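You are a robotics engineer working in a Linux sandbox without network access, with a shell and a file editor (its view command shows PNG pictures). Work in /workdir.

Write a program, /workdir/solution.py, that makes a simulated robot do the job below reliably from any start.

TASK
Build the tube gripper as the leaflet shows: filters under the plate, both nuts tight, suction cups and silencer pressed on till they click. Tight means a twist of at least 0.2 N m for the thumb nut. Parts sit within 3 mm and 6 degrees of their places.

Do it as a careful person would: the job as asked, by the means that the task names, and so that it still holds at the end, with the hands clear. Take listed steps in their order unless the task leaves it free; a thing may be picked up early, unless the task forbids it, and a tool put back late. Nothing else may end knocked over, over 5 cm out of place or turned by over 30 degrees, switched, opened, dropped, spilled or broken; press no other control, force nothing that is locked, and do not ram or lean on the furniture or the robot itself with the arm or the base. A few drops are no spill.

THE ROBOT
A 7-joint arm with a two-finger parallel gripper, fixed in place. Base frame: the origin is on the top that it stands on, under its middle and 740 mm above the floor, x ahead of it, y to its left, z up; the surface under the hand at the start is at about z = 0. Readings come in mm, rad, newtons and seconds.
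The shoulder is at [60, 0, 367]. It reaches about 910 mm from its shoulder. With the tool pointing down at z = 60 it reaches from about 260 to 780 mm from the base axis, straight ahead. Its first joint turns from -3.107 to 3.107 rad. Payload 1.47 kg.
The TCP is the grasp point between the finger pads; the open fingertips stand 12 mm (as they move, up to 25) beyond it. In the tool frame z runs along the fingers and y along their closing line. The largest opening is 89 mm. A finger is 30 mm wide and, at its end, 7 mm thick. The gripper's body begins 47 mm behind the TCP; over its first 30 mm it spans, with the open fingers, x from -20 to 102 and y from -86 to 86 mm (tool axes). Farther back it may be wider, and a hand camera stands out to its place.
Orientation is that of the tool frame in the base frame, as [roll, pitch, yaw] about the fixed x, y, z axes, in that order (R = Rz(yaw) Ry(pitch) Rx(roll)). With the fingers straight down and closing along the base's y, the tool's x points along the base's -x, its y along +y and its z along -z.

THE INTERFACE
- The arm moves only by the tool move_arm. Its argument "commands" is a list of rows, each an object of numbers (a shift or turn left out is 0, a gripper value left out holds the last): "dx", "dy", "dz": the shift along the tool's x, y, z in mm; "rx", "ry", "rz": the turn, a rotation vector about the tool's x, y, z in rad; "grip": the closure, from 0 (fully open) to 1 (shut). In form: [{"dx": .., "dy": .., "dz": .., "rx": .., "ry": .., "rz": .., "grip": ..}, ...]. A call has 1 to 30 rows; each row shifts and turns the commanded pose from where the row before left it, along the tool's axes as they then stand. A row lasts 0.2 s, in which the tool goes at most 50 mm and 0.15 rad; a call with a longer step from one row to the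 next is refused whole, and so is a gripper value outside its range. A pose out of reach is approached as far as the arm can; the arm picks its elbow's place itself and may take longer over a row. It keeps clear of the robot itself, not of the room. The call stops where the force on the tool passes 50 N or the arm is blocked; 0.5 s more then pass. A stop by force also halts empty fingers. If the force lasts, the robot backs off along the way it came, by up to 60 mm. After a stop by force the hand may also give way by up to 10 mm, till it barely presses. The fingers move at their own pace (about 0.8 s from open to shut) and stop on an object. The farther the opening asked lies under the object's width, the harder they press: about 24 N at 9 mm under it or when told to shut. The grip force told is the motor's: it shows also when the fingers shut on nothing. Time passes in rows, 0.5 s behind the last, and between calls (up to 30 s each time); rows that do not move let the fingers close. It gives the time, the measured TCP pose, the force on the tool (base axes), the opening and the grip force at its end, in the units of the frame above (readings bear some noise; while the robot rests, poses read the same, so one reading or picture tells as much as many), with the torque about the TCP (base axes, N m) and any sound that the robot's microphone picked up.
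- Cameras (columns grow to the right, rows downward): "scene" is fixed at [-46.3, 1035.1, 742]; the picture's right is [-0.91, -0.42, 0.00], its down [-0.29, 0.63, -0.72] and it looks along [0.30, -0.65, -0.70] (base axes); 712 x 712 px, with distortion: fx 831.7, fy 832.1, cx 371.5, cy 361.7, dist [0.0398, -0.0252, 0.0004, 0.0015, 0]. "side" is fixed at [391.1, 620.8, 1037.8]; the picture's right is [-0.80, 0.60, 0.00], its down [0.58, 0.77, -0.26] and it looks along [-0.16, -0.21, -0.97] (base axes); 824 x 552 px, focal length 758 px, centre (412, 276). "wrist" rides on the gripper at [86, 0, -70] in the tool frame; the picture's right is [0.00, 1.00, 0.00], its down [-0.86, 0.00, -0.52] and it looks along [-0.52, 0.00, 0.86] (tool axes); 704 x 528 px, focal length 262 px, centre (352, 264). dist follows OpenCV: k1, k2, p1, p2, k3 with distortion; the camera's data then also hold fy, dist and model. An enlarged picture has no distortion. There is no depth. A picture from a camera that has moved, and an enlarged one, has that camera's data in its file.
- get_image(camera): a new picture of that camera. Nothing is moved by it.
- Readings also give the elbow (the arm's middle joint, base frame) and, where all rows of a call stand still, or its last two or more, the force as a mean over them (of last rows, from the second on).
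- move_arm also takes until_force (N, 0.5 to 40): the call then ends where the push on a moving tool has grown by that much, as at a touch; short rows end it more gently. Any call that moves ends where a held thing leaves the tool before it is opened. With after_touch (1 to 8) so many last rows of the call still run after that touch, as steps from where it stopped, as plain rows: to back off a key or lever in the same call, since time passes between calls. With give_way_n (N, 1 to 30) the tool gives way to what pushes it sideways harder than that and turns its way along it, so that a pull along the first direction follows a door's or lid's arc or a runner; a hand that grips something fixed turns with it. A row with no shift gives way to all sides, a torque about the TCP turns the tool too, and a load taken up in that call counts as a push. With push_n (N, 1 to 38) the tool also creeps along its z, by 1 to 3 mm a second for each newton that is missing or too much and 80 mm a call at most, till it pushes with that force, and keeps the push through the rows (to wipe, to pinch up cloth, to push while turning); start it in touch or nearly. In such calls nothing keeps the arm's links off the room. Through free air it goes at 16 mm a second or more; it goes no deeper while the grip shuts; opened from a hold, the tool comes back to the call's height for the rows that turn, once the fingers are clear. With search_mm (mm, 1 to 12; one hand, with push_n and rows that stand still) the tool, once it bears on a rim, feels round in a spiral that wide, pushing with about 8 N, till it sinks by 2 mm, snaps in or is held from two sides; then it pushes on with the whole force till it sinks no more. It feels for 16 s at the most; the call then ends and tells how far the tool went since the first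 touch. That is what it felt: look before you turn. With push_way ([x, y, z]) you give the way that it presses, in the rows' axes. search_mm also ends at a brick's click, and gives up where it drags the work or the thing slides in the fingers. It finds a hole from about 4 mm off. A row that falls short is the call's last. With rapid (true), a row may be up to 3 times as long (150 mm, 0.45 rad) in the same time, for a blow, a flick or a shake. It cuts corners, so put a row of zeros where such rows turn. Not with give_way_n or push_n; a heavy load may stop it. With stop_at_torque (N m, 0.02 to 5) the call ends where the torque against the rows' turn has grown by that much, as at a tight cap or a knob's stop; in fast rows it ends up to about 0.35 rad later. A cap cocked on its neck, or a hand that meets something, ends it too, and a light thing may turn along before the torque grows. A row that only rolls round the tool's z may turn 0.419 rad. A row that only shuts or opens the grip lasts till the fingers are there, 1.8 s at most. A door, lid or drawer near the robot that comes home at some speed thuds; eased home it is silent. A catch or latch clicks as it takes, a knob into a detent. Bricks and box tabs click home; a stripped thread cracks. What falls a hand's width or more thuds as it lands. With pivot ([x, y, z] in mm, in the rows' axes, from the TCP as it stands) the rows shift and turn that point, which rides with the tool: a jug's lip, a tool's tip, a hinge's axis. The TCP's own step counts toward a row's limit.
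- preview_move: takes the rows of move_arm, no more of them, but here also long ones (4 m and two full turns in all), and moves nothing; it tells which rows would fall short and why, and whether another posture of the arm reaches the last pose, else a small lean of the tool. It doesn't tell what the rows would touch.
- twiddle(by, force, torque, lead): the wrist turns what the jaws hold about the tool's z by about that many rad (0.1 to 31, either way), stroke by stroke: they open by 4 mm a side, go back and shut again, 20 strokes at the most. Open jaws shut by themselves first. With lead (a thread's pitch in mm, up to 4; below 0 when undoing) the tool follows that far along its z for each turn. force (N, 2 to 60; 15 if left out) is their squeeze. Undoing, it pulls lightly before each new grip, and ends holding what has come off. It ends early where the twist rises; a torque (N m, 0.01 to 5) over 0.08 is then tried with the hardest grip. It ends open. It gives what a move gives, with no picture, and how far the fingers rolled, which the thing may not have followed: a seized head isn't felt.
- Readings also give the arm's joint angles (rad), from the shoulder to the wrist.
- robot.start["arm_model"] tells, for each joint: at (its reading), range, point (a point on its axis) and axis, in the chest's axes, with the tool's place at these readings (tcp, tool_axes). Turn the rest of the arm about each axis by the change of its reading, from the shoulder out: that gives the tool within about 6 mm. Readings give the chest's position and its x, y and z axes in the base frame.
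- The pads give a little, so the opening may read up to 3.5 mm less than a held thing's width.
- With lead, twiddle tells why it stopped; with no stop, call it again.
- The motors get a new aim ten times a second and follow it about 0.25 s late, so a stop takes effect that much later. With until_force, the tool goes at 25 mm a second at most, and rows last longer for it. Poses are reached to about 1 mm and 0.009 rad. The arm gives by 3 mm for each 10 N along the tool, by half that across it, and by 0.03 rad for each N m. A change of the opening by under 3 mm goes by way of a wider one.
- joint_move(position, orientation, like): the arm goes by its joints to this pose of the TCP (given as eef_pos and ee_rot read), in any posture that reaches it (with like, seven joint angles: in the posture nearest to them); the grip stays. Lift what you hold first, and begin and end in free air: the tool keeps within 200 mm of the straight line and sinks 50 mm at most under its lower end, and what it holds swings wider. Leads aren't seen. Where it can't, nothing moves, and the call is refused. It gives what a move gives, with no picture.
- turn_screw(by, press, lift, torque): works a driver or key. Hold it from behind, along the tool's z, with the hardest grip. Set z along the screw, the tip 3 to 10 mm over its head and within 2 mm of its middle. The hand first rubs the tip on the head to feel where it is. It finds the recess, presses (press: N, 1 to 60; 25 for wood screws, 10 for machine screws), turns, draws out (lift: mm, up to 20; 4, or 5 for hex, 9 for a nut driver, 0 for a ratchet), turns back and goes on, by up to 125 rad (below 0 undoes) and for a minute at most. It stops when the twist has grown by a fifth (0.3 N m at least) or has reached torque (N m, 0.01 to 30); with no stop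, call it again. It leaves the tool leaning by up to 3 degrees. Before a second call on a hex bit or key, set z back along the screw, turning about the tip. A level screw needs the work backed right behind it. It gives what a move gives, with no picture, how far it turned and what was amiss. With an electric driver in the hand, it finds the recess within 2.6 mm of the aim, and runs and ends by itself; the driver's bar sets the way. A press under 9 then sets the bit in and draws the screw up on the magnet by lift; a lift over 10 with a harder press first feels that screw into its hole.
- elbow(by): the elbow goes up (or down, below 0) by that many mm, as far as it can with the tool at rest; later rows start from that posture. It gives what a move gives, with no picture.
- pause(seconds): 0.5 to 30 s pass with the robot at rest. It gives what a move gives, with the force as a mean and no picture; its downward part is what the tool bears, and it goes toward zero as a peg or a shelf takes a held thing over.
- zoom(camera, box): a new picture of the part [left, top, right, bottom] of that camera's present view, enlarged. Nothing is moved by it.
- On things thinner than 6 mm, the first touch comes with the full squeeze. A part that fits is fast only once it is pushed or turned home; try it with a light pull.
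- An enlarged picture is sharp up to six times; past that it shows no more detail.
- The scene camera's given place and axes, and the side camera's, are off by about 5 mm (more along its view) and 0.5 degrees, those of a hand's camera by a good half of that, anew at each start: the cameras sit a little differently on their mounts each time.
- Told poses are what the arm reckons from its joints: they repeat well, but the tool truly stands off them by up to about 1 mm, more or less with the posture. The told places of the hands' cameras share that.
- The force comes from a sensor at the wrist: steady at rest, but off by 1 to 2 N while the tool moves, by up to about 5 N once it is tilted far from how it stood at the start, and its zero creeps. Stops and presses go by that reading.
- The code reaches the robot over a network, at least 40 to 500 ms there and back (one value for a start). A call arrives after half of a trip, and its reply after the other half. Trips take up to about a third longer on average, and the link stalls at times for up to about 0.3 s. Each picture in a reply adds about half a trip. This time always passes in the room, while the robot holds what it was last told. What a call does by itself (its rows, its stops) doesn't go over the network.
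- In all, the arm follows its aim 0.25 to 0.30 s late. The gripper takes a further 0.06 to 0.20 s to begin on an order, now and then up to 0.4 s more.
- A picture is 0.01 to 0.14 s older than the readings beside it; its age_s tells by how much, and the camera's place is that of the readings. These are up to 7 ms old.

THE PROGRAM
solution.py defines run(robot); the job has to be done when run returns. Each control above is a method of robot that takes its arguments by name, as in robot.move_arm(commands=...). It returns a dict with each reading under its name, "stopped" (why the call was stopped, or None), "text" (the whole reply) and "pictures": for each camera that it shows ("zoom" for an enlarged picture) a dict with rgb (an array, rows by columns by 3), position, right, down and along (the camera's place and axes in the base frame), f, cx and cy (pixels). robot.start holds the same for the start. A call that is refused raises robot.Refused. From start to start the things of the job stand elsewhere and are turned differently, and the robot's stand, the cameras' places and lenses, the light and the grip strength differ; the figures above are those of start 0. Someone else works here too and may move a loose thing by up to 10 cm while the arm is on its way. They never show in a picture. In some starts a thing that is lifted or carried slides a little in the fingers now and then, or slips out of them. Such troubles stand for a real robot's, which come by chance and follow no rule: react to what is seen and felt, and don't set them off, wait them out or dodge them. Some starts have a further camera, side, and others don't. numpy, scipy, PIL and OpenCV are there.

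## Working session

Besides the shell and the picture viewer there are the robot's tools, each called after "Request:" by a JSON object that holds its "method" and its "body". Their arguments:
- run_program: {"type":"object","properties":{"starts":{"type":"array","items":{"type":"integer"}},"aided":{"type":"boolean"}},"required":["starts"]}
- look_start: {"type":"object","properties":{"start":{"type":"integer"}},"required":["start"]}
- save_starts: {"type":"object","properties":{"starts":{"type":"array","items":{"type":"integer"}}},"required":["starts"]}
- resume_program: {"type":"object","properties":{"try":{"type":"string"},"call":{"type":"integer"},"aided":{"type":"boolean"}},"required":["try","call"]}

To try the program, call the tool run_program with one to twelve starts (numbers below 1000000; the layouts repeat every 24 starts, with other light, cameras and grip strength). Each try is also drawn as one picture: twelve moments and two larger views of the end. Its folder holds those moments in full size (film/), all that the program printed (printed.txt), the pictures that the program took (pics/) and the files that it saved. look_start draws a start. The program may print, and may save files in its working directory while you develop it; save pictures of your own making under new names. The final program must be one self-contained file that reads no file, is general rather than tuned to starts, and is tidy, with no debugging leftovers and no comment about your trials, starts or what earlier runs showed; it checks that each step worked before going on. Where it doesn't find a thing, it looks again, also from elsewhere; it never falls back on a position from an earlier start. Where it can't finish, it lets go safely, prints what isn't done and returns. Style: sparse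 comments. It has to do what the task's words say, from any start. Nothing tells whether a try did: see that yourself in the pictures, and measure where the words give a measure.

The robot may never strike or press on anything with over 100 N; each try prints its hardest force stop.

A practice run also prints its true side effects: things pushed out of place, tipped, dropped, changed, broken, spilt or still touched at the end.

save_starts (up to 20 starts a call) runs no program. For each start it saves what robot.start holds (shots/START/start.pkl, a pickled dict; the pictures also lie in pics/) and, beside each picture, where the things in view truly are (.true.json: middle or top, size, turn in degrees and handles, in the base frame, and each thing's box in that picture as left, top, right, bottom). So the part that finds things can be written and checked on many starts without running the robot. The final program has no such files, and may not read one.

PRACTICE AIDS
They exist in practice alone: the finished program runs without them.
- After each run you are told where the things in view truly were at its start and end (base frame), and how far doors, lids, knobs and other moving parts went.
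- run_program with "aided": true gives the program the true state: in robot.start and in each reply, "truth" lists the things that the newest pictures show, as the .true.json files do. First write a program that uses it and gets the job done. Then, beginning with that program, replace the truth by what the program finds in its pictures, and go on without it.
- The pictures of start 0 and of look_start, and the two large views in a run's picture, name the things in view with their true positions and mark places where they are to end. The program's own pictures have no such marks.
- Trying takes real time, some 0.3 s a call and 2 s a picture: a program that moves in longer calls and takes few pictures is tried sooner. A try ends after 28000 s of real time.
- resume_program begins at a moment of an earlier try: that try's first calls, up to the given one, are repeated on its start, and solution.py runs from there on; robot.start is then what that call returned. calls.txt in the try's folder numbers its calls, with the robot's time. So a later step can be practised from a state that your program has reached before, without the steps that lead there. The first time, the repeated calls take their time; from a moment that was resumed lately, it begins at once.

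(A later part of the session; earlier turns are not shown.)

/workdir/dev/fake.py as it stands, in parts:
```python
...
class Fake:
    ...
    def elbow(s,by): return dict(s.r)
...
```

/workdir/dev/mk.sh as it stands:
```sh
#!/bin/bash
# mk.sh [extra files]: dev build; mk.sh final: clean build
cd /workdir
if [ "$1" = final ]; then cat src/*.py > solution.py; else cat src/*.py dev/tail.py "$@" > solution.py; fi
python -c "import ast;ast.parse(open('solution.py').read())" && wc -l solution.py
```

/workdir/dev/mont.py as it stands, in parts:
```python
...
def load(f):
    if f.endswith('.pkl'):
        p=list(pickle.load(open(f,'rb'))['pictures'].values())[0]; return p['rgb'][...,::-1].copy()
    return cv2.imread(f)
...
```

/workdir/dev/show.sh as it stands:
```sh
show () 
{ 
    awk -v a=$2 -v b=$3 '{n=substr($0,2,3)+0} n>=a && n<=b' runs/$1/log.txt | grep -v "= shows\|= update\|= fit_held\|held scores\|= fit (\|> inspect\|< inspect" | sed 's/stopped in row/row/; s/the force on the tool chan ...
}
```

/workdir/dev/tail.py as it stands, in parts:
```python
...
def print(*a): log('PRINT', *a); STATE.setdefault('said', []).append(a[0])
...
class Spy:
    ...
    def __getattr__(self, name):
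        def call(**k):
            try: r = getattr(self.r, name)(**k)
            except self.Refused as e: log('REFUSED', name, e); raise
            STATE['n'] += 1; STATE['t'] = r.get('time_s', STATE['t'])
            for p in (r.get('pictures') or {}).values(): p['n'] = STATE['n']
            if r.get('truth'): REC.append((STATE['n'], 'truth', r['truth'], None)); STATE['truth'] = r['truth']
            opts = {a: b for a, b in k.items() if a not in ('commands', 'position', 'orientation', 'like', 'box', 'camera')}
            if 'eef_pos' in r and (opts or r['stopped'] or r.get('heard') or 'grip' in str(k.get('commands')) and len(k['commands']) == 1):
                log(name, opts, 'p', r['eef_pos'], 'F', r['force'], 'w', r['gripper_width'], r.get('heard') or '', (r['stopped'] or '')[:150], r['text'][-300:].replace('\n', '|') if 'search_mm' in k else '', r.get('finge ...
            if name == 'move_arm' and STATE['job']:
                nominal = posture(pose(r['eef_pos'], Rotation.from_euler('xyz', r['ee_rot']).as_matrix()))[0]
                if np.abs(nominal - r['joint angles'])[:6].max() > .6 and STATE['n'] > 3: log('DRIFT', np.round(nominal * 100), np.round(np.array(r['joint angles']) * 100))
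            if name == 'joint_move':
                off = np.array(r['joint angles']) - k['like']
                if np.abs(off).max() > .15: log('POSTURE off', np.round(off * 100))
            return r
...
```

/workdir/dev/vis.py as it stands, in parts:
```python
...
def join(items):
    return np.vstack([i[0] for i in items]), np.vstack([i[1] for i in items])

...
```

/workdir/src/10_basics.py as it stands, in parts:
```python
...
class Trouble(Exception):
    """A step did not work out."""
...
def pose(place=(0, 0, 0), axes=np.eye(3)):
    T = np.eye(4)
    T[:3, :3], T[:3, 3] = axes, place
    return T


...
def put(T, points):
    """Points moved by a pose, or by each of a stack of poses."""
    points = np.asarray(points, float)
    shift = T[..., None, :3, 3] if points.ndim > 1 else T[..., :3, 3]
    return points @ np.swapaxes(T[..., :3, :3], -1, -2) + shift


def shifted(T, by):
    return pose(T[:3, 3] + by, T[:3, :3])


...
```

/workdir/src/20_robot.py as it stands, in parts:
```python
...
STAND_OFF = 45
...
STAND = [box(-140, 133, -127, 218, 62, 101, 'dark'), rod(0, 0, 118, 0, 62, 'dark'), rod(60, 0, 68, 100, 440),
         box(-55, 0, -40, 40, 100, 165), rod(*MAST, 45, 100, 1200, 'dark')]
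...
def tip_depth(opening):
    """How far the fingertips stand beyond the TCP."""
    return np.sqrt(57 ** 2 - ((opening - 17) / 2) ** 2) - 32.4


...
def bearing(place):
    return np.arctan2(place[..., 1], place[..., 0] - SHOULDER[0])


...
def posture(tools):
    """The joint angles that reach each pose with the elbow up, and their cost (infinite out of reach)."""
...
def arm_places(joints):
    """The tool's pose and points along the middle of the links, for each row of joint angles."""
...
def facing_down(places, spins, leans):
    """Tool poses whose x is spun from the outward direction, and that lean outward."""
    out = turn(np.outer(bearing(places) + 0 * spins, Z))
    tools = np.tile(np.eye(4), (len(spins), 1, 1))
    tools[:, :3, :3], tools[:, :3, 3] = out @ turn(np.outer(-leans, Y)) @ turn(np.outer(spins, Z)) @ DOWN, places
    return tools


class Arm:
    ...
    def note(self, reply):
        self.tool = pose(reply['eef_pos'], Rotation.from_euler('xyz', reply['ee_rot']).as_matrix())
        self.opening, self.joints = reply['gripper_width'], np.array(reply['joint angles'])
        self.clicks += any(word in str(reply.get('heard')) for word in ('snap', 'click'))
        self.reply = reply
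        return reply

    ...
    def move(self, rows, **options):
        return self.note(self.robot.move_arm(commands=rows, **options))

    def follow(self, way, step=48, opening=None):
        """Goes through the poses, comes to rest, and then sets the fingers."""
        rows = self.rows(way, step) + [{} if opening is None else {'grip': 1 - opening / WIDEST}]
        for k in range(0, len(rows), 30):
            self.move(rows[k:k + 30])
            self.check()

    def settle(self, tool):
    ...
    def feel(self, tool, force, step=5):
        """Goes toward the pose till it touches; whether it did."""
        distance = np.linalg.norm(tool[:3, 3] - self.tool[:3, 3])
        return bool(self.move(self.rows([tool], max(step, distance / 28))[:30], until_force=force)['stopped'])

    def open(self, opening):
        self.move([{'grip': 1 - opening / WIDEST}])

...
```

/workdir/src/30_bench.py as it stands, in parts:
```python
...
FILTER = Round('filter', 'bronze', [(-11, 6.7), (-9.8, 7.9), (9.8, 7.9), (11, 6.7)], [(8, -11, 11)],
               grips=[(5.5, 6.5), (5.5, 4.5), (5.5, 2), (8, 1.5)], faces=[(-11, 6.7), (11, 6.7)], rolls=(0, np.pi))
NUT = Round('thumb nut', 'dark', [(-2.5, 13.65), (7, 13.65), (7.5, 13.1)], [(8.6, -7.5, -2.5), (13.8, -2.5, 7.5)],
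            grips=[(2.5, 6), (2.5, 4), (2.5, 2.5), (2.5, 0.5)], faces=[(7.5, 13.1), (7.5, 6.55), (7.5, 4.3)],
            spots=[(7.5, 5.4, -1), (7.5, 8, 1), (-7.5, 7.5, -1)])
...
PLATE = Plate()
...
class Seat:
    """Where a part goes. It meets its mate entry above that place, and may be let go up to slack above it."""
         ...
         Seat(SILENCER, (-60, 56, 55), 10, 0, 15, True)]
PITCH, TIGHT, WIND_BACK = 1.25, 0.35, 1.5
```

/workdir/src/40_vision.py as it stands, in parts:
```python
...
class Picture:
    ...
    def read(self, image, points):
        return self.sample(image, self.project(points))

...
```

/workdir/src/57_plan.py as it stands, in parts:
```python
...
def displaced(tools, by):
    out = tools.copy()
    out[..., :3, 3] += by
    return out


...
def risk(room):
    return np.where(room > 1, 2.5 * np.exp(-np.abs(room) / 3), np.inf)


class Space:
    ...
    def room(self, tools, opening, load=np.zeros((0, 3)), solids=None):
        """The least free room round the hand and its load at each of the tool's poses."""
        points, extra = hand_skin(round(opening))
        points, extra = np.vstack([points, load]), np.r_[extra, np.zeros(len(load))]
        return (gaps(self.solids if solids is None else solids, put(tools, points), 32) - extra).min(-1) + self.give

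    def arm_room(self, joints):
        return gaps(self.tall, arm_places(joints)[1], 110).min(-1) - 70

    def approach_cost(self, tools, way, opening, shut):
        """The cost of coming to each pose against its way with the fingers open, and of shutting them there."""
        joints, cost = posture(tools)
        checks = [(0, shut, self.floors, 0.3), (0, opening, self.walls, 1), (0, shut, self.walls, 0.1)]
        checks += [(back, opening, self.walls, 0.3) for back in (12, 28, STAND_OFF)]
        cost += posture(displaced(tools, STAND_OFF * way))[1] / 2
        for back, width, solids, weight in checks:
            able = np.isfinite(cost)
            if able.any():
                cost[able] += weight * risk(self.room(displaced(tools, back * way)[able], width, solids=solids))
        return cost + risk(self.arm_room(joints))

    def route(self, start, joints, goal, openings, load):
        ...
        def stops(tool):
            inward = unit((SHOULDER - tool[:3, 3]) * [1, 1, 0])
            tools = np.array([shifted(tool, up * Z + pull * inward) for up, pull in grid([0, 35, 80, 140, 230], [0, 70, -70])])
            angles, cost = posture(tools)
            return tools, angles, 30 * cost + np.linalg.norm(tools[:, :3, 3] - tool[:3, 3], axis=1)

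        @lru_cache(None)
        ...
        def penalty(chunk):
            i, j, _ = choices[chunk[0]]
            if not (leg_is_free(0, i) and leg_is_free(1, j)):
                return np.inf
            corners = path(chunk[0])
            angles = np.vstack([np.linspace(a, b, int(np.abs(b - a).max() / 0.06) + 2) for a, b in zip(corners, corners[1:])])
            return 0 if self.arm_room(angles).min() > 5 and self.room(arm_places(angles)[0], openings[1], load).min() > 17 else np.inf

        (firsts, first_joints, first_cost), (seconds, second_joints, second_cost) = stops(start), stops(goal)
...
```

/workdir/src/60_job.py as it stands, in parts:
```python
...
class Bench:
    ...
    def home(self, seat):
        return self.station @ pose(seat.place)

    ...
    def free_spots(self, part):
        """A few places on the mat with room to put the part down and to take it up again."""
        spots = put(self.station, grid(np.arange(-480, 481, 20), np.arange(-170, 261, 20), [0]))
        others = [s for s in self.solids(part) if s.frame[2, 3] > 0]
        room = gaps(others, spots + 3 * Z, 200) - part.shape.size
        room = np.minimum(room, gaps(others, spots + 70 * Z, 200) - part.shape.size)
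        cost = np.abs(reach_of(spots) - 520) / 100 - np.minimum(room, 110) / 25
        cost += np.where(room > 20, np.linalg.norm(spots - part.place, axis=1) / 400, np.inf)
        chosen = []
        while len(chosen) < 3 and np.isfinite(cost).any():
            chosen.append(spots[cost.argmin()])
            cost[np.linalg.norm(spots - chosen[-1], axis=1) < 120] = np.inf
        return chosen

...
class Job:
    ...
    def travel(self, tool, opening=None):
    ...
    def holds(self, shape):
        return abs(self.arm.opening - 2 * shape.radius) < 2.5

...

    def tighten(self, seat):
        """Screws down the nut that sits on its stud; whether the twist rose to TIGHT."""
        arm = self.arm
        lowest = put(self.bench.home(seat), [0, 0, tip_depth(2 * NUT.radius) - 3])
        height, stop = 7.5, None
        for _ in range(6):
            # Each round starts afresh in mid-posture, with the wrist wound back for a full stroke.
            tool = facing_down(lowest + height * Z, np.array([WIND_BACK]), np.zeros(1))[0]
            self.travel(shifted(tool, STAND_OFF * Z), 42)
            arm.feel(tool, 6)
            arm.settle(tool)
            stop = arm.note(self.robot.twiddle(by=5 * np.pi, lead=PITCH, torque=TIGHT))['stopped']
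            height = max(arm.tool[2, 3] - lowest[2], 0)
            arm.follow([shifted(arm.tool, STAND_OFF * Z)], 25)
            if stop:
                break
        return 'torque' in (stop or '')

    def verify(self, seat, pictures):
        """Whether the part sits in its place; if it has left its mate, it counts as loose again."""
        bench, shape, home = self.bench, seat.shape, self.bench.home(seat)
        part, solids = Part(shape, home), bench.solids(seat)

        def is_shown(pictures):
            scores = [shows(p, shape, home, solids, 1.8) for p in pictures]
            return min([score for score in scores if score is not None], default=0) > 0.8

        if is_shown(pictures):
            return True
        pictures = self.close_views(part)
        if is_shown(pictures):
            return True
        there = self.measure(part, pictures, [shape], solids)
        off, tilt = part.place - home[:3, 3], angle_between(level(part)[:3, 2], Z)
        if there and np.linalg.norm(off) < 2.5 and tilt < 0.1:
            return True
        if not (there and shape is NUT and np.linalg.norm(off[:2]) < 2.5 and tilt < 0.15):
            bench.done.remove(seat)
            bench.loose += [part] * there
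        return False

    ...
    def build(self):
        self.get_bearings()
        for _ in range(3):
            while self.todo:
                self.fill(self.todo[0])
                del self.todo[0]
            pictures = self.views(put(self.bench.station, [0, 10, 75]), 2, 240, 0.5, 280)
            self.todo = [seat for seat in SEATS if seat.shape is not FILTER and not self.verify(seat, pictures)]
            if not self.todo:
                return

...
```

```bash
cd /workdir && grep DRIFT runs/028_start59/log.txt | sed -n '1,8p;60p;100p'; grep DRIFT runs/028_start5[3568]/log.txt | cut -c6-200 | awk 'NR%2' | head -20; sed -n 161,170p runs/028_start59/calls.txt; python - <<'E'
import pickle,glob
for f in sorted(glob.glob('/workdir/shots/*/start.pkl'))[:1]:
    d=pickle.load(open(f,'rb')); print(d.keys()); print([j['range'] for j in d['arm_model']['joints']] if isinstance(d['arm_model'],dict) and 'joints' in d['arm_model'] else d['arm_model'])
E
```

```text
[231   397]     DRIFT [200. 116.   0.  40. -79. 223. 211.] [214. 118. -65.  47. -26. 213. 200.]
[232   398]     DRIFT [200. 116.   0.  40. -79. 223. 211.] [214. 118. -64.  47. -26. 213. 200.]
[233   399]     DRIFT [200. 116.   0.  40. -79. 223. 211.] [212. 121. -66.  39. -25. 216. 198.]
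[234   400]     DRIFT [200. 116.   0.  40. -79. 223. 211.] [212. 121. -66.  40. -25. 216. 198.]
[235   402]     DRIFT [200. 116.   0.  40. -79. 223. 211.] [212. 121. -66.  40. -25. 216. 198.]
[236   403]     DRIFT [200. 116.   0.  40. -79. 223. 211.] [215. 118. -73.  46. -19. 213. 197.]
[237   404]     DRIFT [200. 116.   0.  40. -79. 223. 211.] [215. 118. -73.  46. -19. 213. 197.]
[238   405]     DRIFT [200. 116.   0.  40. -79. 223. 211.] [215. 118. -73.  46. -19. 213. 197.]
[290   466]     DRIFT [201. 110.   0.  40. -81. 227. 205.] [ 222.  117. -102.   48.   -0.  215.  185.]
[330   512]     DRIFT [201. 106.   0.  40. -84. 230. 200.] [ 216.  117. -103.   36.   -1.  224.  179.]
028_start53/log.txt:[168   361]     DRIFT [-114.   -6.   -0.  273.   -0.   48.  164.] [ -18.  -11. -100.  273.  -20.   48.  178.]
028_start53/log.txt:[176   472]     DRIFT [-114.   -4.   -0.  273.    1.   46.  190.] [-19.  -8. -98. 273. -13.  46. 200.]
028_start53/log.txt:[204   570]     DRIFT [-73.  27.   0. 229.  -0.  60. 165.] [ -4.  35. -69. 227.  37.  64. 138.]
028_start53/log.txt:[215   682]     DRIFT [-73.  27.   0. 230.   1.  57. 143.] [ -7.  34. -66. 229.  37.  61. 117.]
028_start55/log.txt:[154   318]     DRIFT [-82.  -1.  -0. 266.   1.  50. 164.] [  2.  -1. -84. 266.  -1.  50. 165.]
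028_start55/log.txt:[158   380]     DRIFT [-82.   1.   0. 267.   1.  48. 164.] [  65.   10. -143.  266.   22.   49.  149.]
028_start55/log.txt:[164   418]     DRIFT [-82.   1.   0. 268.   1.  46. 119.] [  36.    2. -117.  268.    4.   46.  116.]
028_start56/log.txt:[142   287]     DRIFT [ 30.  -2.  -0. 267.   0.  50. 165.] [ 98.  -2. -69. 267.  -3.  50. 168.]
028_start56/log.txt:[153   389]     DRIFT [ 30.  -0.  -0. 269.  -1.  46. 109.] [123.  -0. -93. 269.  -1.  46. 110.]
028_start58/log.txt:[147   313]     DRIFT [-155.   -1.   -0.  267.   -4.   48.  169.] [ -28.   -3. -127.  267.  -10.   48.  174.]
028_start58/log.txt:[150   321]     DRIFT [-155.   16.    0.  266.   -0.   32. -150.] [ -63.   26.  -82.  264.   54.   37. -189.]
028_start58/log.txt:[152   324]     DRIFT [-155.   16.    0.  265.   -0.   33. -149.] [ -62.   26.  -83.  263.   52.   39. -188.]
028_start58/log.txt:[155   378]     DRIFT [-155.   -9.   -0.  263.    2.   62.  162.] [  25.   40. -176.  259.   62.   74.  117.]
028_start58/log.txt:[166   421]     DRIFT [-155.    2.    0.  266.    0.   47.  100.] [-82.   2. -73. 266.   4.  47.  98.]
028_start58/log.txt:[289   739]     DRIFT [-128.   42.    0.  205.    1.   65.  164.] [-58.  56. -74. 203.  57.  75. 125.]
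161 303.5 s move_arm
162 304.7 s move_arm
163 309.0 s joint_move
164 309.1 s zoom
165 310.7 s move_arm
166 313.7 s move_arm
167 314.8 s move_arm
168 316.1 s move_arm
169 319.6 s move_arm
170 323.0 s move_arm
dict_keys(['stopped', 'text', 'time_s', 'eef_pos', 'ee_rot', 'force', 'ft_torque', 'gripper_width', 'grasp_force', 'joint angles', 'elbow', 'chest position', 'chest axes', 'pictures', 'arm_model'])
{'at': [0.95016, -0.32725, 0.12514, 2.39459, 0.04765, 1.07373, -2.0944], 'range': [[-3.05433, 3.05433], [-2.02458, 2.05949], [-3.05433, 3.05433], [-0.05236, 3.15905], [-3.05433, 3.05433], [-1.65806, 3.10669], [-3.05433, 3.05433]], 'point': [[60.0, 0.0, 0.0], [60.0, 0.0, 0.0], [5.2, -76.6, 277.5], [28.6, -32.7, 294.2], [194.5, 261.6, 198.5], [194.5, 261.6, 198.5], [232.4, 327.3, 101.4]], 'axis': [[0.0, 0.0, 1.0], [-0.8135, 0.5816, 0.0], [-0.1869, -0.2615, 0.9469], [-0.8759, 0.4809, -0.0401], [0.4394, 0.7605, -0.4781], [-0.8654, 0.5011, 0.0017], [-0.0022, -0.0004, -1.0]], 'slides': [False, False, False, False, False, False, False], 'tcp': [232.1, 327.3, -48.4], 'tool_axes': [[-1.0, 0.0014, 0.0022], [0.0014, 1.0, -0.0004], [-0.0022, -0.0004, -1.0]]}
```

```bash
cd /workdir && source dev/show.sh; show 028_start58 144 168 160 | uniq -c; grep REFUSED runs/028_start58/log.txt runs/028_start55/log.txt | cut -c6-40 | uniq -c; sed -n 145,153p runs/028_start58/calls.txt; show 028_start55 150 166 160 | uniq -c
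```

```text
      1 [146 311] twiddle {'by': 15.707963267948966, 'lead': 1.25, 'torque': 0.35} p [66.8, -356.1, 101.3] F [-0.2, 0.2, 0.6] w 41.6 15.708
      1 [147 313] DRIFT [-155. -1. -0. 267. -4. 48. 169.] [ -28. -3. -127. 267. -10. 48. 174.]
      1 [148 317] POSTURE off [ 113. -1. -113. 0. -2. -0. 1.]
      1 [149 320] move_arm {'until_force': 6} p [67.8, -356.0, 101.7] F [-0.2, 0.1, 0.6] w 41.2 
      1 [149 320] DRIFT [-155. 16. 0. 266. -0. 33. -149.] [ -62. 26. -84. 263. 52. 39. -188.]
      1 [150 321] DRIFT [-155. 16. 0. 266. -0. 32. -150.] [ -63. 26. -82. 264. 54. 37. -189.]
      1 [151 322] DRIFT [-155. 15. 0. 267. -0. 32. -150.] [ -62. 25. -83. 264. 53. 37. -188.]
      1 [152 324] DRIFT [-155. 16. 0. 265. -0. 33. -149.] [ -62. 26. -83. 263. 52. 39. -188.]
      1 [153 376] twiddle {'by': 15.707963267948966, 'lead': 1.25, 'torque': 0.35} p [68.6, -356.5, 98.4] F [0.1, 0.1, 0.5] w 41.6 15.708
      1 [154 377] DRIFT [-155. 1. 0. 265. 3. 50. 161.] [ -1. 35. -146. 261. 66. 61. 116.]
      1 [155 378] DRIFT [-155. -9. -0. 263. 2. 62. 162.] [ 25. 40. -176. 259. 62. 74. 117.]
      1 [159 387] move_arm {'until_force': 6} p [68.1, -357.3, 98.1] F [-0.2, 0.3, 0.5] w 41.2 
      1 [163 418] twiddle {'by': 15.707963267948966, 'lead': 1.25, 'torque': 0.35} p [67.0, -356.2, 96.4] F [-0.3, 0.2, 0.8] w 41.6 the twist at the wrist rose to the t
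      1 [164 419] DRIFT [-155. 2. 0. 266. 0. 47. 100.] [-81. 2. -73. 266. 4. 47. 98.]
      1 [164 419] < tighten -> True 
      1 [165 419] > verify (<seat thumb nut (-100, 0, 75.5)>, (pic165))
      1 [165 419] < verify -> True 
      1 [165 419] > fill (<seat thumb nut (100, 0, 75.5)>)
      1 [166 421] move_arm {} p [67.7, -356.3, 141.3] F [-0.2, 0.5, 0.5] w 88.8 
      1 [166 421] DRIFT [-155. 2. 0. 266. 0. 47. 100.] [-82. 2. -73. 266. 4. 47. 98.]
      1 028_start58/log.txt:[591  1300]    
      1 028_start58/log.txt:[592  1302]    
      1 028_start58/log.txt:[593  1304]    
      1 028_start58/log.txt:[594  1305]    
      1 028_start58/log.txt:[663  1433]    
      1 028_start58/log.txt:[664  1436]    
      1 028_start58/log.txt:[665  1437]    
      1 028_start58/log.txt:[666  1438]    
      1 028_start58/log.txt:[775  1649]    
      1 028_start58/log.txt:[776  1652]    
      1 028_start58/log.txt:[777  1653]    
      1 028_start58/log.txt:[778  1655]    
      1 028_start58/log.txt:[854  1790]    
      1 028_start58/log.txt:[855  1792]    
      1 028_start58/log.txt:[856  1794]    
      1 028_start58/log.txt:[857  1795]    
      1 028_start58/log.txt:[955  1975]    
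      1 028_start58/log.txt:[956  1977]    
      1 028_start58/log.txt:[957  1979]    
      1 028_start58/log.txt:[958  1980]    
      1 028_start58/log.txt:[1034  2122]   
      1 028_start58/log.txt:[1035  2124]   
      1 028_start58/log.txt:[1036  2126]   
      1 028_start58/log.txt:[1037  2127]   
      1 028_start58/log.txt:[1129  2292]   
      1 028_start58/log.txt:[1130  2294]   
      1 028_start58/log.txt:[1131  2296]   
      1 028_start58/log.txt:[1132  2297]   
      1 028_start58/log.txt:[1202  2427]   
      1 028_start58/log.txt:[1203  2429]   
      1 028_start58/log.txt:[1204  2431]   
      1 028_start58/log.txt:[1205  2432]   
      1 028_start55/log.txt:[ 22    40]   R
      1 028_start55/log.txt:[ 23    43]   R
      1 028_start55/log.txt:[ 24    44]   R
      1 028_start55/log.txt:[ 25    46]   R
      1 028_start55/log.txt:[ 26    47]   R
145 258.8 s move_arm
146 311.4 s twiddle
147 312.8 s move_arm
148 317.3 s joint_move
149 320.1 s move_arm
150 321.2 s move_arm
151 322.4 s move_arm
152 323.6 s move_arm
153 375.9 s twiddle
      1 [153 317] twiddle {'by': 15.707963267948966, 'lead': 1.25, 'torque': 0.35} p [300.9, -256.5, 99.7] F [-0.1, 0.2, -0.1] w 41.9 15.708
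      1 [154 318] DRIFT [-82. -1. -0. 266. 1. 50. 164.] [ 2. -1. -84. 266. -1. 50. 165.]
      1 [155 323] POSTURE off [ 79. -0. -80. -0. -1. 0. 1.]
      1 [156 326] move_arm {'until_force': 6} p [302.0, -255.5, 99.6] F [-0.1, 0.4, 0.0] w 41.9 
      1 [156 326] DRIFT [ -81. 15. 0. 267. 0. 32. -150.] [ -10. 20. -64. 266. 37. 34. -177.]
      1 [157 379] twiddle {'by': 15.707963267948966, 'lead': 1.25, 'torque': 0.35} p [300.6, -256.2, 95.7] F [-0.1, 0.3, 0.2] w 41.3 15.708
      1 [158 380] DRIFT [-82. 1. 0. 267. 1. 48. 164.] [ 65. 10. -143. 266. 22. 49. 149.]
      1 [159 384] POSTURE off [ 51. -0. -51. 0. 0. -0. -0.]
      1 [160 387] move_arm {'until_force': 6} p [302.2, -255.2, 96.7] F [-0.1, 0.4, 0.3] w 41.3 
      1 [161 414] twiddle {'by': 15.707963267948966, 'lead': 1.25, 'torque': 0.35} p [300.8, -256.1, 94.7] F [-0.1, 0.4, 0.2] w 41.3 the twist at the wrist rose to the 
      1 [162 416] DRIFT [-82. 0. 0. 268. 1. 46. 119.] [ 36. 2. -117. 268. 4. 46. 116.]
      1 [162 416] < tighten -> True 
      1 [163 416] > verify (<seat thumb nut (-100, 0, 75.5)>, (pic163))
      1 [163 416] < verify -> True 
      1 [163 416] > fill (<seat thumb nut (100, 0, 75.5)>)
      1 [164 418] move_arm {} p [301.2, -256.1, 140.2] F [-0.2, 0.6, 0.1] w 89.0 
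      1 [164 418] DRIFT [-82. 1. 0. 268. 1. 46. 119.] [ 36. 2. -117. 268. 4. 46. 116.]
```

```bash
cd /workdir && cat > tmp/tw.py <<'E'

def run(robot):
    arm = Arm(robot)
    def show(tag): builtins.print(tag, np.round(arm.joints * 100), arm.tool[:3, 3], arm.reply['elbow'], arm.reply.get('time_s'), arm.reply.get('fingers rolled'), arm.reply.get('strokes'), arm.reply['ft_torque'], arm.reply['grasp_force'], arm.opening, arm.reply.get('heard'), (arm.reply.get('stopped') or '')[:60])
    show('start')
    try: arm.note(robot.elbow(by=150)); show('elbow')
    except robot.Refused as e: builtins.print(e)
    t0 = arm.tool
    arm.move([{'rz': -0.39}] * 8); show('back')
    try: arm.note(robot.elbow(by=150)); show('elbow')
    except robot.Refused as e: builtins.print(e)
    for k in range(3):
        arm.move([{'rz': 0.39}] * 8 + [{}] * 2 + [{'rz': -0.39}] * 8 + [{}] * 2); show('stroke')
    for k in range(2):
        arm.move([{'rz': 0.39}] * 8 + [{}] * 2); show('fwd')
        arm.move([{'rz': -0.39}] * 8 + [{}] * 2); show('back')
    arm.note(robot.elbow(by=150)); show('elbow')
E
dev/mk.sh tmp/tw.py
```

```text
1640 solution.py
```

Request:
{"method": "resume_program", "body": {"try": "runs/028_start58", "call": 153}}

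```text
start 58: the program ran to its end; ended at 407 s after 11 calls; force stops 0; side effects: none; picture: runs/030_start58/film.png
truly, at the start (base frame, mm): bronze filter middle [367.0, -433.0, 11.0], turned -101.0 degrees; bronze filter middle [144.0, -622.0, 11.0], turned 119.0 degrees; bronze filter middle [538.0, -555.0, 11.0], turned -101.0 degrees; cup plate middle [448.0, -601.0, 14.0], turned -91.0 degrees; thumb nut middle [198.0, -396.0, 11.0], turned 45.0 degrees; thumb nut middle [-255.0, -249.0, 8.0], turned 173.0 degrees; suction cup middle [358.0, -380.0, 13.0], turned 139.0 degrees; suction cup middle [158.0, -212.0, 13.0], turned -57.0 degrees; suction cup middle [-132.0, -333.0, 13.0], turned 173.0 degrees; suction cup middle [279.0, -473.0, 13.0], turned 170.0 degrees; suction cup middle [-74.0, -410.0, 13.0], turned -46.0 degrees; suction cup middle [73.0, -508.0, 13.0], turned 100.0 degrees; silencer middle [1.0, -200.0, 21.0], turned 149.0 degrees; leaflet middle [-70.0, -662.0, 133.0], turned 139.0 degrees
truly, at the end (base frame, mm): bronze filter middle [102.0, -392.0, 51.0], turned -102.0 degrees; bronze filter middle [138.0, -428.0, 51.0], turned 127.0 degrees; bronze filter middle [174.0, -463.0, 51.0], turned -71.0 degrees; cup plate middle [138.0, -427.0, 68.0], turned 135.0 degrees; thumb nut middle [198.0, -396.0, 11.0], turned 45.0 degrees; thumb nut middle [67.0, -357.0, 77.0], turned 162.0 degrees; suction cup middle [358.0, -380.0, 13.0], turned 139.0 degrees; suction cup middle [158.0, -212.0, 13.0], turned -57.0 degrees; suction cup middle [-132.0, -333.0, 13.0], turned 173.0 degrees; suction cup middle [279.0, -473.0, 13.0], turned 170.0 degrees; suction cup middle [-74.0, -410.0, 13.0], turned -46.0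 degrees; suction cup middle [73.0, -508.0, 13.0], turned 100.0 degrees; silencer middle [1.0, -200.0, 21.0], turned 149.0 degrees; leaflet middle [-70.0, -662.0, 133.0], turned 139.0 degrees
start [ -34.   44. -108.  258.   88.   52.  100.] [  68.6 -356.4   98.1] [183.2, -93.0, 622.0] 375.9 15.708 6 [-0.03, 0.02, 0.01] 0.0 41.6 None 
elbow [-60.  29. -85. 262.  59.  41. 120.] [  68.4 -356.3   98.5] [133.0, -97.9, 637.9] 377.2 None None [-0.05, 0.0, 0.01] 0.1 41.6 None 
back [-118.   18.  -33.  264.   21.   34. -164.] [  68.7 -356.3   97.9] [82.9, -102.0, 646.0] 379.6 None None [0.01, 0.02, 0.01] 0.0 41.6 None 
elbow [-118.   18.  -33.  264.   21.   35. -164.] [  68.2 -356.3   98.1] [82.9, -102.0, 646.0] 380.7 None None [-0.03, -0.01, 0.01] 0.0 41.6 None 
stroke [-118.   19.  -34.  264.   22.   35. -165.] [  68.6 -357.2   98.4] [82.9, -102.0, 646.0] 385.4 None None [-0.05, -0.02, 0.02] 0.1 41.6 None 
stroke [-119.   19.  -32.  264.   20.   35. -163.] [  68.5 -357.    98.2] [82.9, -102.0, 646.0] 390.2 None None [-0.04, -0.02, 0.01] 0.0 41.6 None 
stroke [-118.   19.  -34.  264.   22.   35. -164.] [  68.5 -356.7   98.4] [82.9, -102.0, 646.0] 395.0 None None [-0.06, -0.03, 0.01] 0.0 41.6 None 
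fwd [-63.  28. -83. 262.  59.  41. 121.] [  68.8 -357.    98.2] [130.9, -99.0, 639.0] 397.7 None None [-0.05, -0.04, 0.02] 0.1 41.2 None 
back [-120.   18.  -32.  264.   21.   35. -164.] [  68.5 -357.1   98.6] [82.1, -102.1, 646.1] 400.5 None None [-0.07, -0.03, 0.01] 0.1 41.6 None 
fwd [-61.  28. -84. 262.  60.  41. 120.] [  68.2 -356.3   98.6] [133.1, -98.0, 638.0] 403.3 None None [-0.08, -0.02, 0.01] 0.1 41.6 None 
back [-119.   19.  -33.  264.   21.   35. -164.] [  68.5 -357.4   98. ] [82.9, -102.0, 646.0] 406.1 None None [-0.08, -0.01, 0.01] 0.0 41.6 None 
elbow [-118.   19.  -33.  264.   21.   35. -164.] [  68.5 -357.3   98. ] [82.9, -102.0, 646.0] 407.1 None None [-0.07, -0.02, 0.01] 0.1 41.6 None
```

```bash
cd /workdir && python - <<'E'
p='src/60_job.py'; s=open(p).read()
a=s.index('    def tighten(self, seat):'); b=s.index('    def verify(')
s=s[:a]+'''    def stroke(self, tool, step, torque):
        """One stroke on a nut, in rows of step; whether the twist rose to that torque."""
        arm = self.arm
        arm.settle(tool)
        arm.open(0)
        if not self.holds(NUT):
            raise Trouble('the thumb nut is not on its stud')
        stop = arm.move([{'dz': 0.5}] + [{'rz': step}] * round(STROKE / step), stop_at_torque=torque)['stopped']
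        arm.open(42)
        return 'torque' in (stop or '')

    def tighten(self, seat):
        """Runs the nut down its stud and turns it tight; the last tries allow for fingers that slip early."""
        place = put(self.bench.home(seat), [0, 0, tip_depth(2 * NUT.radius) - 3])
        tool = facing_down(place, np.array([STROKE / 2]), np.zeros(1))[0]
        self.travel(shifted(tool, STAND_OFF * Z), 42)
        if self.arm.feel(tool, 6):
            raise Trouble('the fingers touched something')
        snug = any(self.stroke(tool, 0.4, 0.1) for _ in range(20))
        tight = snug and any(self.stroke(tool, 0.1, torque) for torque in (0.32, 0.32, 0.28, 0.24))
        self.arm.follow([shifted(self.arm.tool, STAND_OFF * Z)], 25)
        return tight

'''+s[b:]
s=s.replace("if seat.shape is not FILTER and not self.verify(seat, pictures)]","if seat.shape not in (FILTER, PLATE) and not self.verify(seat, pictures)]")
s=s.replace("        cost += np.where(room > 20,","        cost += 3 * np.maximum(bearing(spots) - 1.1, 0) + np.where(room > 20,")
open(p,'w').write(s)
p='src/30_bench.py'; s=open(p).read()
s=s.replace("PITCH, TIGHT, WIND_BACK = 1.25, 0.35, 1.5","STROKE = 2.8"); open(p,'w').write(s)
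p='src/57_plan.py'; s=open(p).read()
s=s.replace("""            return 0 if self.arm_room(angles).min() > 5 and self.room(arm_places(angles)[0], openings[1], load).min() > 17 else np.inf
""","""            room = self.arm_room(angles)
            free = room.min() > min(5, room[0] - 5, room[-1] - 5) and self.room(arm_places(angles)[0], openings[1], load).min() > 17
            return 0 if free else np.inf
""")
s=s.replace("""            angles, cost = posture(tools)
            return tools, angles, 30 * cost""","""            angles, cost = posture(tools)
            cost += risk(self.arm_room(angles) + self.give)
            return tools, angles, 30 * cost""")
s=s.replace("""        cost += posture(displaced(tools, STAND_OFF * way))[1] / 2
""","""        joints_before, cost_before = posture(displaced(tools, STAND_OFF * way))
        cost += cost_before / 2
""")
s=s.replace("return cost + risk(self.arm_room(joints))","return cost + risk(np.minimum(self.arm_room(joints), self.arm_room(joints_before)) / 3)")
open(p,'w').write(s)
p='dev/tail.py'; s=open(p).read()
s=s.replace("""r.get('fingers rolled', ''))""","""(r['ft_torque'], r['grasp_force'], r['joint angles'][6]) if 'stop_at_torque' in k else '')"""); open(p,'w').write(s)
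E
cat > tmp/tw.py <<'E'

def run(robot):
    arm = Arm(Spy(robot))
    job = Job.__new__(Job); job.arm, job.robot, job.held = arm, arm.robot, None; STATE['job'] = job
    job.bench = Bench(); job.bench.backdrop = STAND
    job.bench.station = pose([*(arm.tool[:2, 3]), 0]); 
    arm.follow([shifted(arm.tool, 45 * Z)])
    builtins.print(job.tighten(Seat(NUT, (0, 0, 75.5), 16, 9, 4)))
    builtins.print(''.join(l[:11] + l[l.index(' p '):][:230].replace('the commanded pose is now the measured one','') for l in open('log.txt') if 'stop_at' in l))
E
dev/mk.sh tmp/tw.py; grep -n "> tighten" -B3 runs/028_start50/log.txt | cut -c1-150
```

```text
1641 solution.py
119-[129   198]     = fit_held (thumb nut, pic129, [ 0.5  0.  20.7]/170.0, list64) -> [ 0.4 -1.  20.6]/170.0 
120-[133   204]     move_arm {'until_force': 4} p [308.1, 300.9, 103.4] F [0.1, -0.2, 0.5] w 27.2  stopped in row 8: the force on the tool changed by 
121-[134   205]     move_arm {} p [308.1, 300.9, 103.4] F [0.2, -0.1, 0.2] w 41.2    
122:[135   206]   > tighten (<seat thumb nut (-100, 0, 75.5)>)
--
152-[172   406]     = fit_held (thumb nut, pic172, [ 0.3  0.  20.9]/180.0, list64) -> [ 0.1  0.3 20.4]/179.6 
153-[176   412]     move_arm {'until_force': 4} p [304.9, 500.1, 104.3] F [-0.2, -0.5, 0.1] w 28.0  stopped in row 8: the force on the tool changed by
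154-[177   413]     move_arm {} p [304.9, 500.1, 104.3] F [-0.1, -0.3, 0.0] w 42.0    
155:[178   414]   > tighten (<seat thumb nut (100, 0, 75.5)>)
--
176-[201   616]       DRIFT [ 111.   36.    0.  180.    1.   98. -249.] [ 206.  161. -194.  170.  158.  195.  306.]
177-[210   629]       = update ((pic206, pic208, pic210), [305.2 498.4 248. ], 220) -> None 
178-[210   629]       loose <suction cup [515.8 171.   14.3]/4.0 q0.99> <suction cup [459.1 209.7  13.3]/0.3 q0.99> <suction cup [469.6   1.1  12.9]/3
179:[210   629]   > tighten (<seat thumb nut (100, 0, 75.5)>)
```

Request:
{"method": "resume_program", "body": {"try": "runs/028_start50", "call": 177}}

```text
start 50: the program ran to its end; ended at 579 s after 89 calls; force stops 0; side effects: none; picture: runs/031_start50/film.png
truly, at the start (base frame, mm): bronze filter middle [120.0, 476.0, 11.0], turned 31.0 degrees; bronze filter middle [330.0, 557.0, 11.0], turned -10.0 degrees; bronze filter middle [400.0, 517.0, 11.0], turned -149.0 degrees; cup plate middle [354.0, 732.0, 28.0], turned 165.0 degrees; thumb nut middle [480.0, 496.0, 8.0], turned 180.0 degrees; thumb nut middle [306.0, 183.0, 14.0], turned 93.0 degrees; suction cup middle [399.0, 380.0, 13.0], turned 57.0 degrees; suction cup middle [468.0, 0.0, 13.0], turned 133.0 degrees; suction cup middle [458.0, 208.0, 13.0], turned 73.0 degrees; suction cup middle [425.0, 69.0, 13.0], turned -167.0 degrees; suction cup middle [399.0, 281.0, 13.0], turned -122.0 degrees; suction cup middle [515.0, 169.0, 13.0], turned 42.0 degrees; silencer middle [89.0, 362.0, 21.0], turned -138.0 degrees; leaflet middle [623.0, 412.0, 133.0], turned -89.0 degrees
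truly, at the end (base frame, mm): bronze filter middle [304.0, 450.0, 51.0], turned 35.0 degrees; bronze filter middle [305.0, 351.0, 51.0], turned -15.0 degrees; bronze filter middle [305.0, 400.0, 51.0], turned -154.0 degrees; cup plate middle [305.0, 401.0, 68.0], turned -90.0 degrees; thumb nut middle [305.0, 500.0, 75.0], turned 158.0 degrees; thumb nut middle [305.0, 300.0, 75.0], turned 68.0 degrees; suction cup middle [399.0, 380.0, 13.0], turned 57.0 degrees; suction cup middle [468.0, 0.0, 13.0], turned 133.0 degrees; suction cup middle [458.0, 208.0, 13.0], turned 73.0 degrees; suction cup middle [425.0, 69.0, 13.0], turned -167.0 degrees; suction cup middle [399.0, 281.0, 13.0], turned -122.0 degrees; suction cup middle [515.0, 169.0, 13.0], turned 42.0 degrees; silencer middle [89.0, 362.0, 21.0], turned -138.0 degrees; leaflet middle [623.0, 412.0, 133.0], turned -89.0 degrees
True
[  6   422] p [304.4, 500.5, 96.2] F [-1.4, 0.5, -0.2] w 27.6    ([0.05, 0.02, -0.04], 25.8, 1.023)
[ 12   433] p [305.3, 500.2, 95.5] F [0.3, -2.4, 0.0] w 27.6    ([0.07, 0.02, -0.04], 25.7, 1.03)
[ 18   445] p [304.7, 500.4, 95.8] F [0.4, -0.6, -0.2] w 26.8    ([0.19, 0.09, -0.04], 26.1, 1.026)
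[ 24   456] p [304.6, 500.2, 96.2] F [-0.8, -0.6, -0.2] w 27.6    ([0.07, 0.02, -0.01], 26.5, 1.033)
[ 30   467] p [305.0, 500.2, 96.6] F [-2.3, -2.3, -0.1] w 27.6    ([0.06, -0.01, 0.0], 25.9, 1.028)
[ 36   478] p [303.8, 500.4, 95.9] F [-3.5, -0.5, -0.1] w 27.2    ([-0.02, 0.0, -0.02], 25.7, 1.025)
[ 42   490] p [304.7, 500.3, 96.8] F [0.4, -0.2, 0.2] w 27.6    ([0.17, 0.06, -0.04], 25.9, 1.023)
[ 48   501] p [304.5, 500.2, 96.6] F [-0.2, 0.1, 0.0] w 27.6    ([0.11, 0.05, -0.04], 26.4, 1.023)
[ 52   511] p [304.7, 500.2, 96.2] F [-0.3, -1.6, 1.0] w 27.2    ([0.14, 0.04, 0.01], 25.8, 1.012)
[ 58   522] p [304.0, 500.4, 96.3] F [-2.0, 0.6, -0.2] w 28.0    ([0.04, 0.02, 0.01], 25.6, 1.025)
[ 64   534] p [304.0, 500.3, 96.8] F [-1.3, 0.6, -0.3] w 27.6    ([0.16, 0.11, 0.01], 26.3, 1.026)
[ 70   545] p [305.0, 500.2, 96.5] F [-0.6, -1.0, -0.1] w 27.2    ([0.21, -0.1, -0.04], 25.9, 1.028)
[ 76   556] p [304.1, 500.6, 95.9] F [-2.6, -1.2, -0.2] w 28.0    ([0.17, 0.07, -0.02], 26.3, 1.035)
[ 82   568] p [305.0, 500.7, 97.0] F [1.0, 1.8, -0.3] w 27.2  stopped in row 7: the torque grew by the amount asked;   ([0.11, 0.04, -0.12], 25.6, -0.159)
[ 87   576] p [305.1, 499.9, 96.5] F [-0.5, -0.6, 0.3] w 27.2  stopped in row 8: the torque grew by the amount asked;   ([0.06, 0.0, -0.21], 26.3, -0.916)
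```

```bash
cd /workdir; ls; ls runs; wc -l src/*.py; cat dev/mk.sh; cat dev/tail.py; cat dev/sum.sh; cat dev/show.sh
```

```text
dev
pics
runs
shots
solution.py
src
start0
tmp
003_start0
004_start0
005_start0
006_start0
007_start0
008_start0
009_start0
010_start0
011_start0
012_start0
013_start5
014_start5
015_start30
015_start35
015_start38
016_start24
016_start25
016_start26
016_start27
016_start28
016_start29
016_start30
016_start31
016_start32
016_start33
016_start34
016_start35
017_start24
018_start24
018_start28
019_start24
019_start28
019_start38
020_start38
021_start38
022_start38
023_start38
024_start38
025_start24
025_start25
025_start26
025_start27
025_start28
025_start29
025_start30
025_start31
025_start32
025_start33
025_start34
025_start35
026_start36
026_start37
026_start38
026_start39
026_start40
026_start41
026_start42
026_start43
026_start44
026_start45
026_start46
026_start47
027_start38
028_start48
028_start49
028_start50
028_start51
028_start52
028_start53
028_start54
028_start55
028_start56
028_start57
028_start58
028_start59
029_start50
030_start58
031_start50
  189 src/10_basics.py
  175 src/20_robot.py
  120 src/30_bench.py
  128 src/40_vision.py
  203 src/50_fit.py
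   80 src/55_spot.py
  194 src/57_plan.py
  451 src/60_job.py
 1540 total
#!/bin/bash
# mk.sh [extra files]: dev build; mk.sh final: clean build
cd /workdir
if [ "$1" = final ]; then cat src/*.py > solution.py; else cat src/*.py dev/tail.py "$@" > solution.py; fi
python -c "import ast;ast.parse(open('solution.py').read())" && wc -l solution.py


# ==== dev logging
import pickle, time, builtins, traceback
np.set_printoptions(precision=1, suppress=True, linewidth=220)
LOG = open('log.txt', 'w'); REC = []; STATE = dict(n=0, depth=0, job=None, t=0)
def log(*a): builtins.print(f"[{STATE['n']:3d} {STATE['t']:5.0f}]" + '  ' * STATE['depth'], *a, file=LOG, flush=True)
def print(*a): log('PRINT', *a); STATE.setdefault('said', []).append(a[0])
def brief(v):
    job = STATE['job']
    if isinstance(v, Part): return f'<{v.shape.name} {brief(v.T)} q{v.quality:.2f}>'
    if isinstance(v, Seat): return f'<seat {v.shape.name} {v.place}>'
    if isinstance(v, (Round, Plate)): return v.name
    if isinstance(v, Picture): return f'pic{v.n}'
    if isinstance(v, np.ndarray) and v.shape == (4, 4): return f'{v[:3, 3]}/{np.degrees(angle_between(v[:3, 2], Z)):.1f}'
    if isinstance(v, np.ndarray): return str(v) if v.size < 8 else f'array{v.shape}'
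    if isinstance(v, (list, tuple)): return '(' + ', '.join(map(brief, v)) + ')' if len(v) < 7 else f'list{len(v)}'
    if isinstance(v, (float, np.floating)): return f'{v:.2f}'
    return str(v) if isinstance(v, (int, bool, str, np.bool_, type(None))) else type(v).__name__
def light(v):
    if isinstance(v, Picture): return ('pic', {k: x for k, x in v.__dict__.items() if k not in ('rgb', 'colours', 'smooth', 'hand')}, light(v.hand))
    if isinstance(v, Solid): return ('solid', v.frame, v.half, v.round, v.colour)
    if isinstance(v, (Round, Plate)): return ('shape', v.name)
    if isinstance(v, Part): return ('part', v.shape.name, v.T.copy(), v.quality)
    if isinstance(v, (list, tuple)): return [light(x) for x in v]
    return v.copy() if isinstance(v, np.ndarray) else v
def watch(owner, name, enter=False, keep=False):
    f = owner[name] if isinstance(owner, dict) else getattr(owner, name)
    skip = not isinstance(owner, dict)
    def g(*a, **k):
        t = time.process_time(); args = brief(list(a[skip:])[:6]); saved = light(a[skip:]) if keep else None
        if enter: log('>', name, args)
        STATE['depth'] += 1
        try: r = f(*a, **k)
        except Exception as e:
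            STATE['depth'] -= 1; log('!', name, '' if enter else args, repr(e)); raise
        STATE['depth'] -= 1; t = time.process_time() - t
        if not enter or r is not None: log('<' if enter else '=', name, '' if enter else args, '->', brief(r), f'cpu {t:.1f}' if t > 1.5 else '')
        if keep: REC.append((STATE['n'], name, saved, light(r)))
        if name == 'update': log('loose', ' '.join(brief(p) for p in a[0].loose))
        return r
    owner.__setitem__(name, g) if isinstance(owner, dict) else setattr(owner, name, g)
for n in ('fit', 'fit_held', 'shows', 'calibrate'): watch(globals(), n, keep=True)
for n in ('grasp',): watch(Space, n)
watch(Bench, 'update')
for n in ('get_bearings', 'survey', 'look_round', 'inspect', 'pick', 'put_down', 'insert', 'tighten', 'recover', 'fill', 'drag', 'verify'):
    if hasattr(Job, n): watch(Job, n, True)
def nearest(place):
    ts = STATE.get('truth') or []
    return min(ts, key=lambda t: np.linalg.norm(np.array(t['centre']) - place)) if ts else None
def against(tag, shape, T, frame):
    mid = put(T, [0, 0, 7 if shape is PLATE else 0]); t = nearest(mid)
    if t: log('TRUTH', tag, t['name'], 'truth-est', frame[:3, :3].T @ (np.array(t['centre']) - mid), 'tilt', t['tilt'], 'est', np.degrees(angle_between(T[:3, 2], Z)).round(1))
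_ch, _ms = Job.check_hold, Job.measure
def _check(self): _ch(self); against('held', self.held.shape, self.arm.tool @ self.held.T, self.arm.tool)
def _meas(self, part, *a):
    r = _ms(self, part, *a); against('loose' if r else 'absent', part.shape, part.T, pose()); return r
Job.check_hold, Job.measure = _check, _meas
_init = Picture.__init__
def _pinit(self, data, *a): _init(self, data, *a); self.n = data.get('n', 0)
Picture.__init__ = _pinit
class Spy:
    def __init__(self, robot): self.r, self.start, self.Refused = robot, robot.start, robot.Refused
    def __getattr__(self, name):
        def call(**k):
            try: r = getattr(self.r, name)(**k)
            except self.Refused as e: log('REFUSED', name, e); raise
            STATE['n'] += 1; STATE['t'] = r.get('time_s', STATE['t'])
            for p in (r.get('pictures') or {}).values(): p['n'] = STATE['n']
            if r.get('truth'): REC.append((STATE['n'], 'truth', r['truth'], None)); STATE['truth'] = r['truth']
            opts = {a: b for a, b in k.items() if a not in ('commands', 'position', 'orientation', 'like', 'box', 'camera')}
            if 'eef_pos' in r and (opts or r['stopped'] or r.get('heard') or 'grip' in str(k.get('commands')) and len(k['commands']) == 1):
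                log(name, opts, 'p', r['eef_pos'], 'F', r['force'], 'w', r['gripper_width'], r.get('heard') or '', (r['stopped'] or '')[:150], r['text'][-300:].replace('\n', '|') if 'search_mm' in k else '', (r['ft_torque'], r['grasp_force'], r['joint angles'][6]) if 'stop_at_torque' in k else '')
            if name == 'move_arm' and STATE['job']:
                nominal = posture(pose(r['eef_pos'], Rotation.from_euler('xyz', r['ee_rot']).as_matrix()))[0]
                if np.abs(nominal - r['joint angles'])[:6].max() > .6 and STATE['n'] > 3: log('DRIFT', np.round(nominal * 100), np.round(np.array(r['joint angles']) * 100))
            if name == 'joint_move':
                off = np.array(r['joint angles']) - k['like']
                if np.abs(off).max() > .15: log('POSTURE off', np.round(off * 100))
            return r
        return call
_run, _jinit = run, Job.__init__
def _ji(self, robot): STATE['job'] = self; _jinit(self, robot)
Job.__init__ = _ji
def run(robot):
    t0 = time.time()
    try: _run(Spy(robot))
    except Exception: log(traceback.format_exc()); builtins.print(traceback.format_exc()[-600:])
    job = STATE['job']
    log('END done', len(job.bench.done), 'real', round(time.time() - t0), 'cpu', round(time.process_time()), 'station', brief(job.bench.station))
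    builtins.print(STATE.get('said', [''])[-1][:40], 'retries', len(STATE.get('said', [])) - 1)
    pickle.dump(dict(rec=REC, station=job.bench.station, mount=job.mount), open('log.pkl', 'wb'))
#!/bin/bash
# sum.sh PREFIX: incidents of a batch
cd /workdir/runs
for d in $1_*; do echo "== $d $(grep END $d/log.txt | sed 's/station.*//') drift $(grep -c DRIFT $d/log.txt) refused $(grep -c REFUSED $d/log.txt) search $(grep -c search_mm $d/log.txt) $(grep twiddle $d/log.txt | awk '{s+=$NF; if ($0 ~ /rose/) {printf "nut %.0f ", s; s=0}}')"; grep "PRINT\|Error" $d/log.txt | grep -v "is built" | sed 's/PRINT//; s/Trying again: //; s/; the commanded.*//; s/  */ /g' | cut -c1-130; done
show () 
{ 
    awk -v a=$2 -v b=$3 '{n=substr($0,2,3)+0} n>=a && n<=b' runs/$1/log.txt | grep -v "= shows\|= update\|= fit_held\|held scores\|= fit (\|> inspect\|< inspect" | sed 's/stopped in row/row/; s/the force on the tool changed by as much as was asked.*/touch/; s/  */ /g' | cut -c1-${4:-200}
}
```

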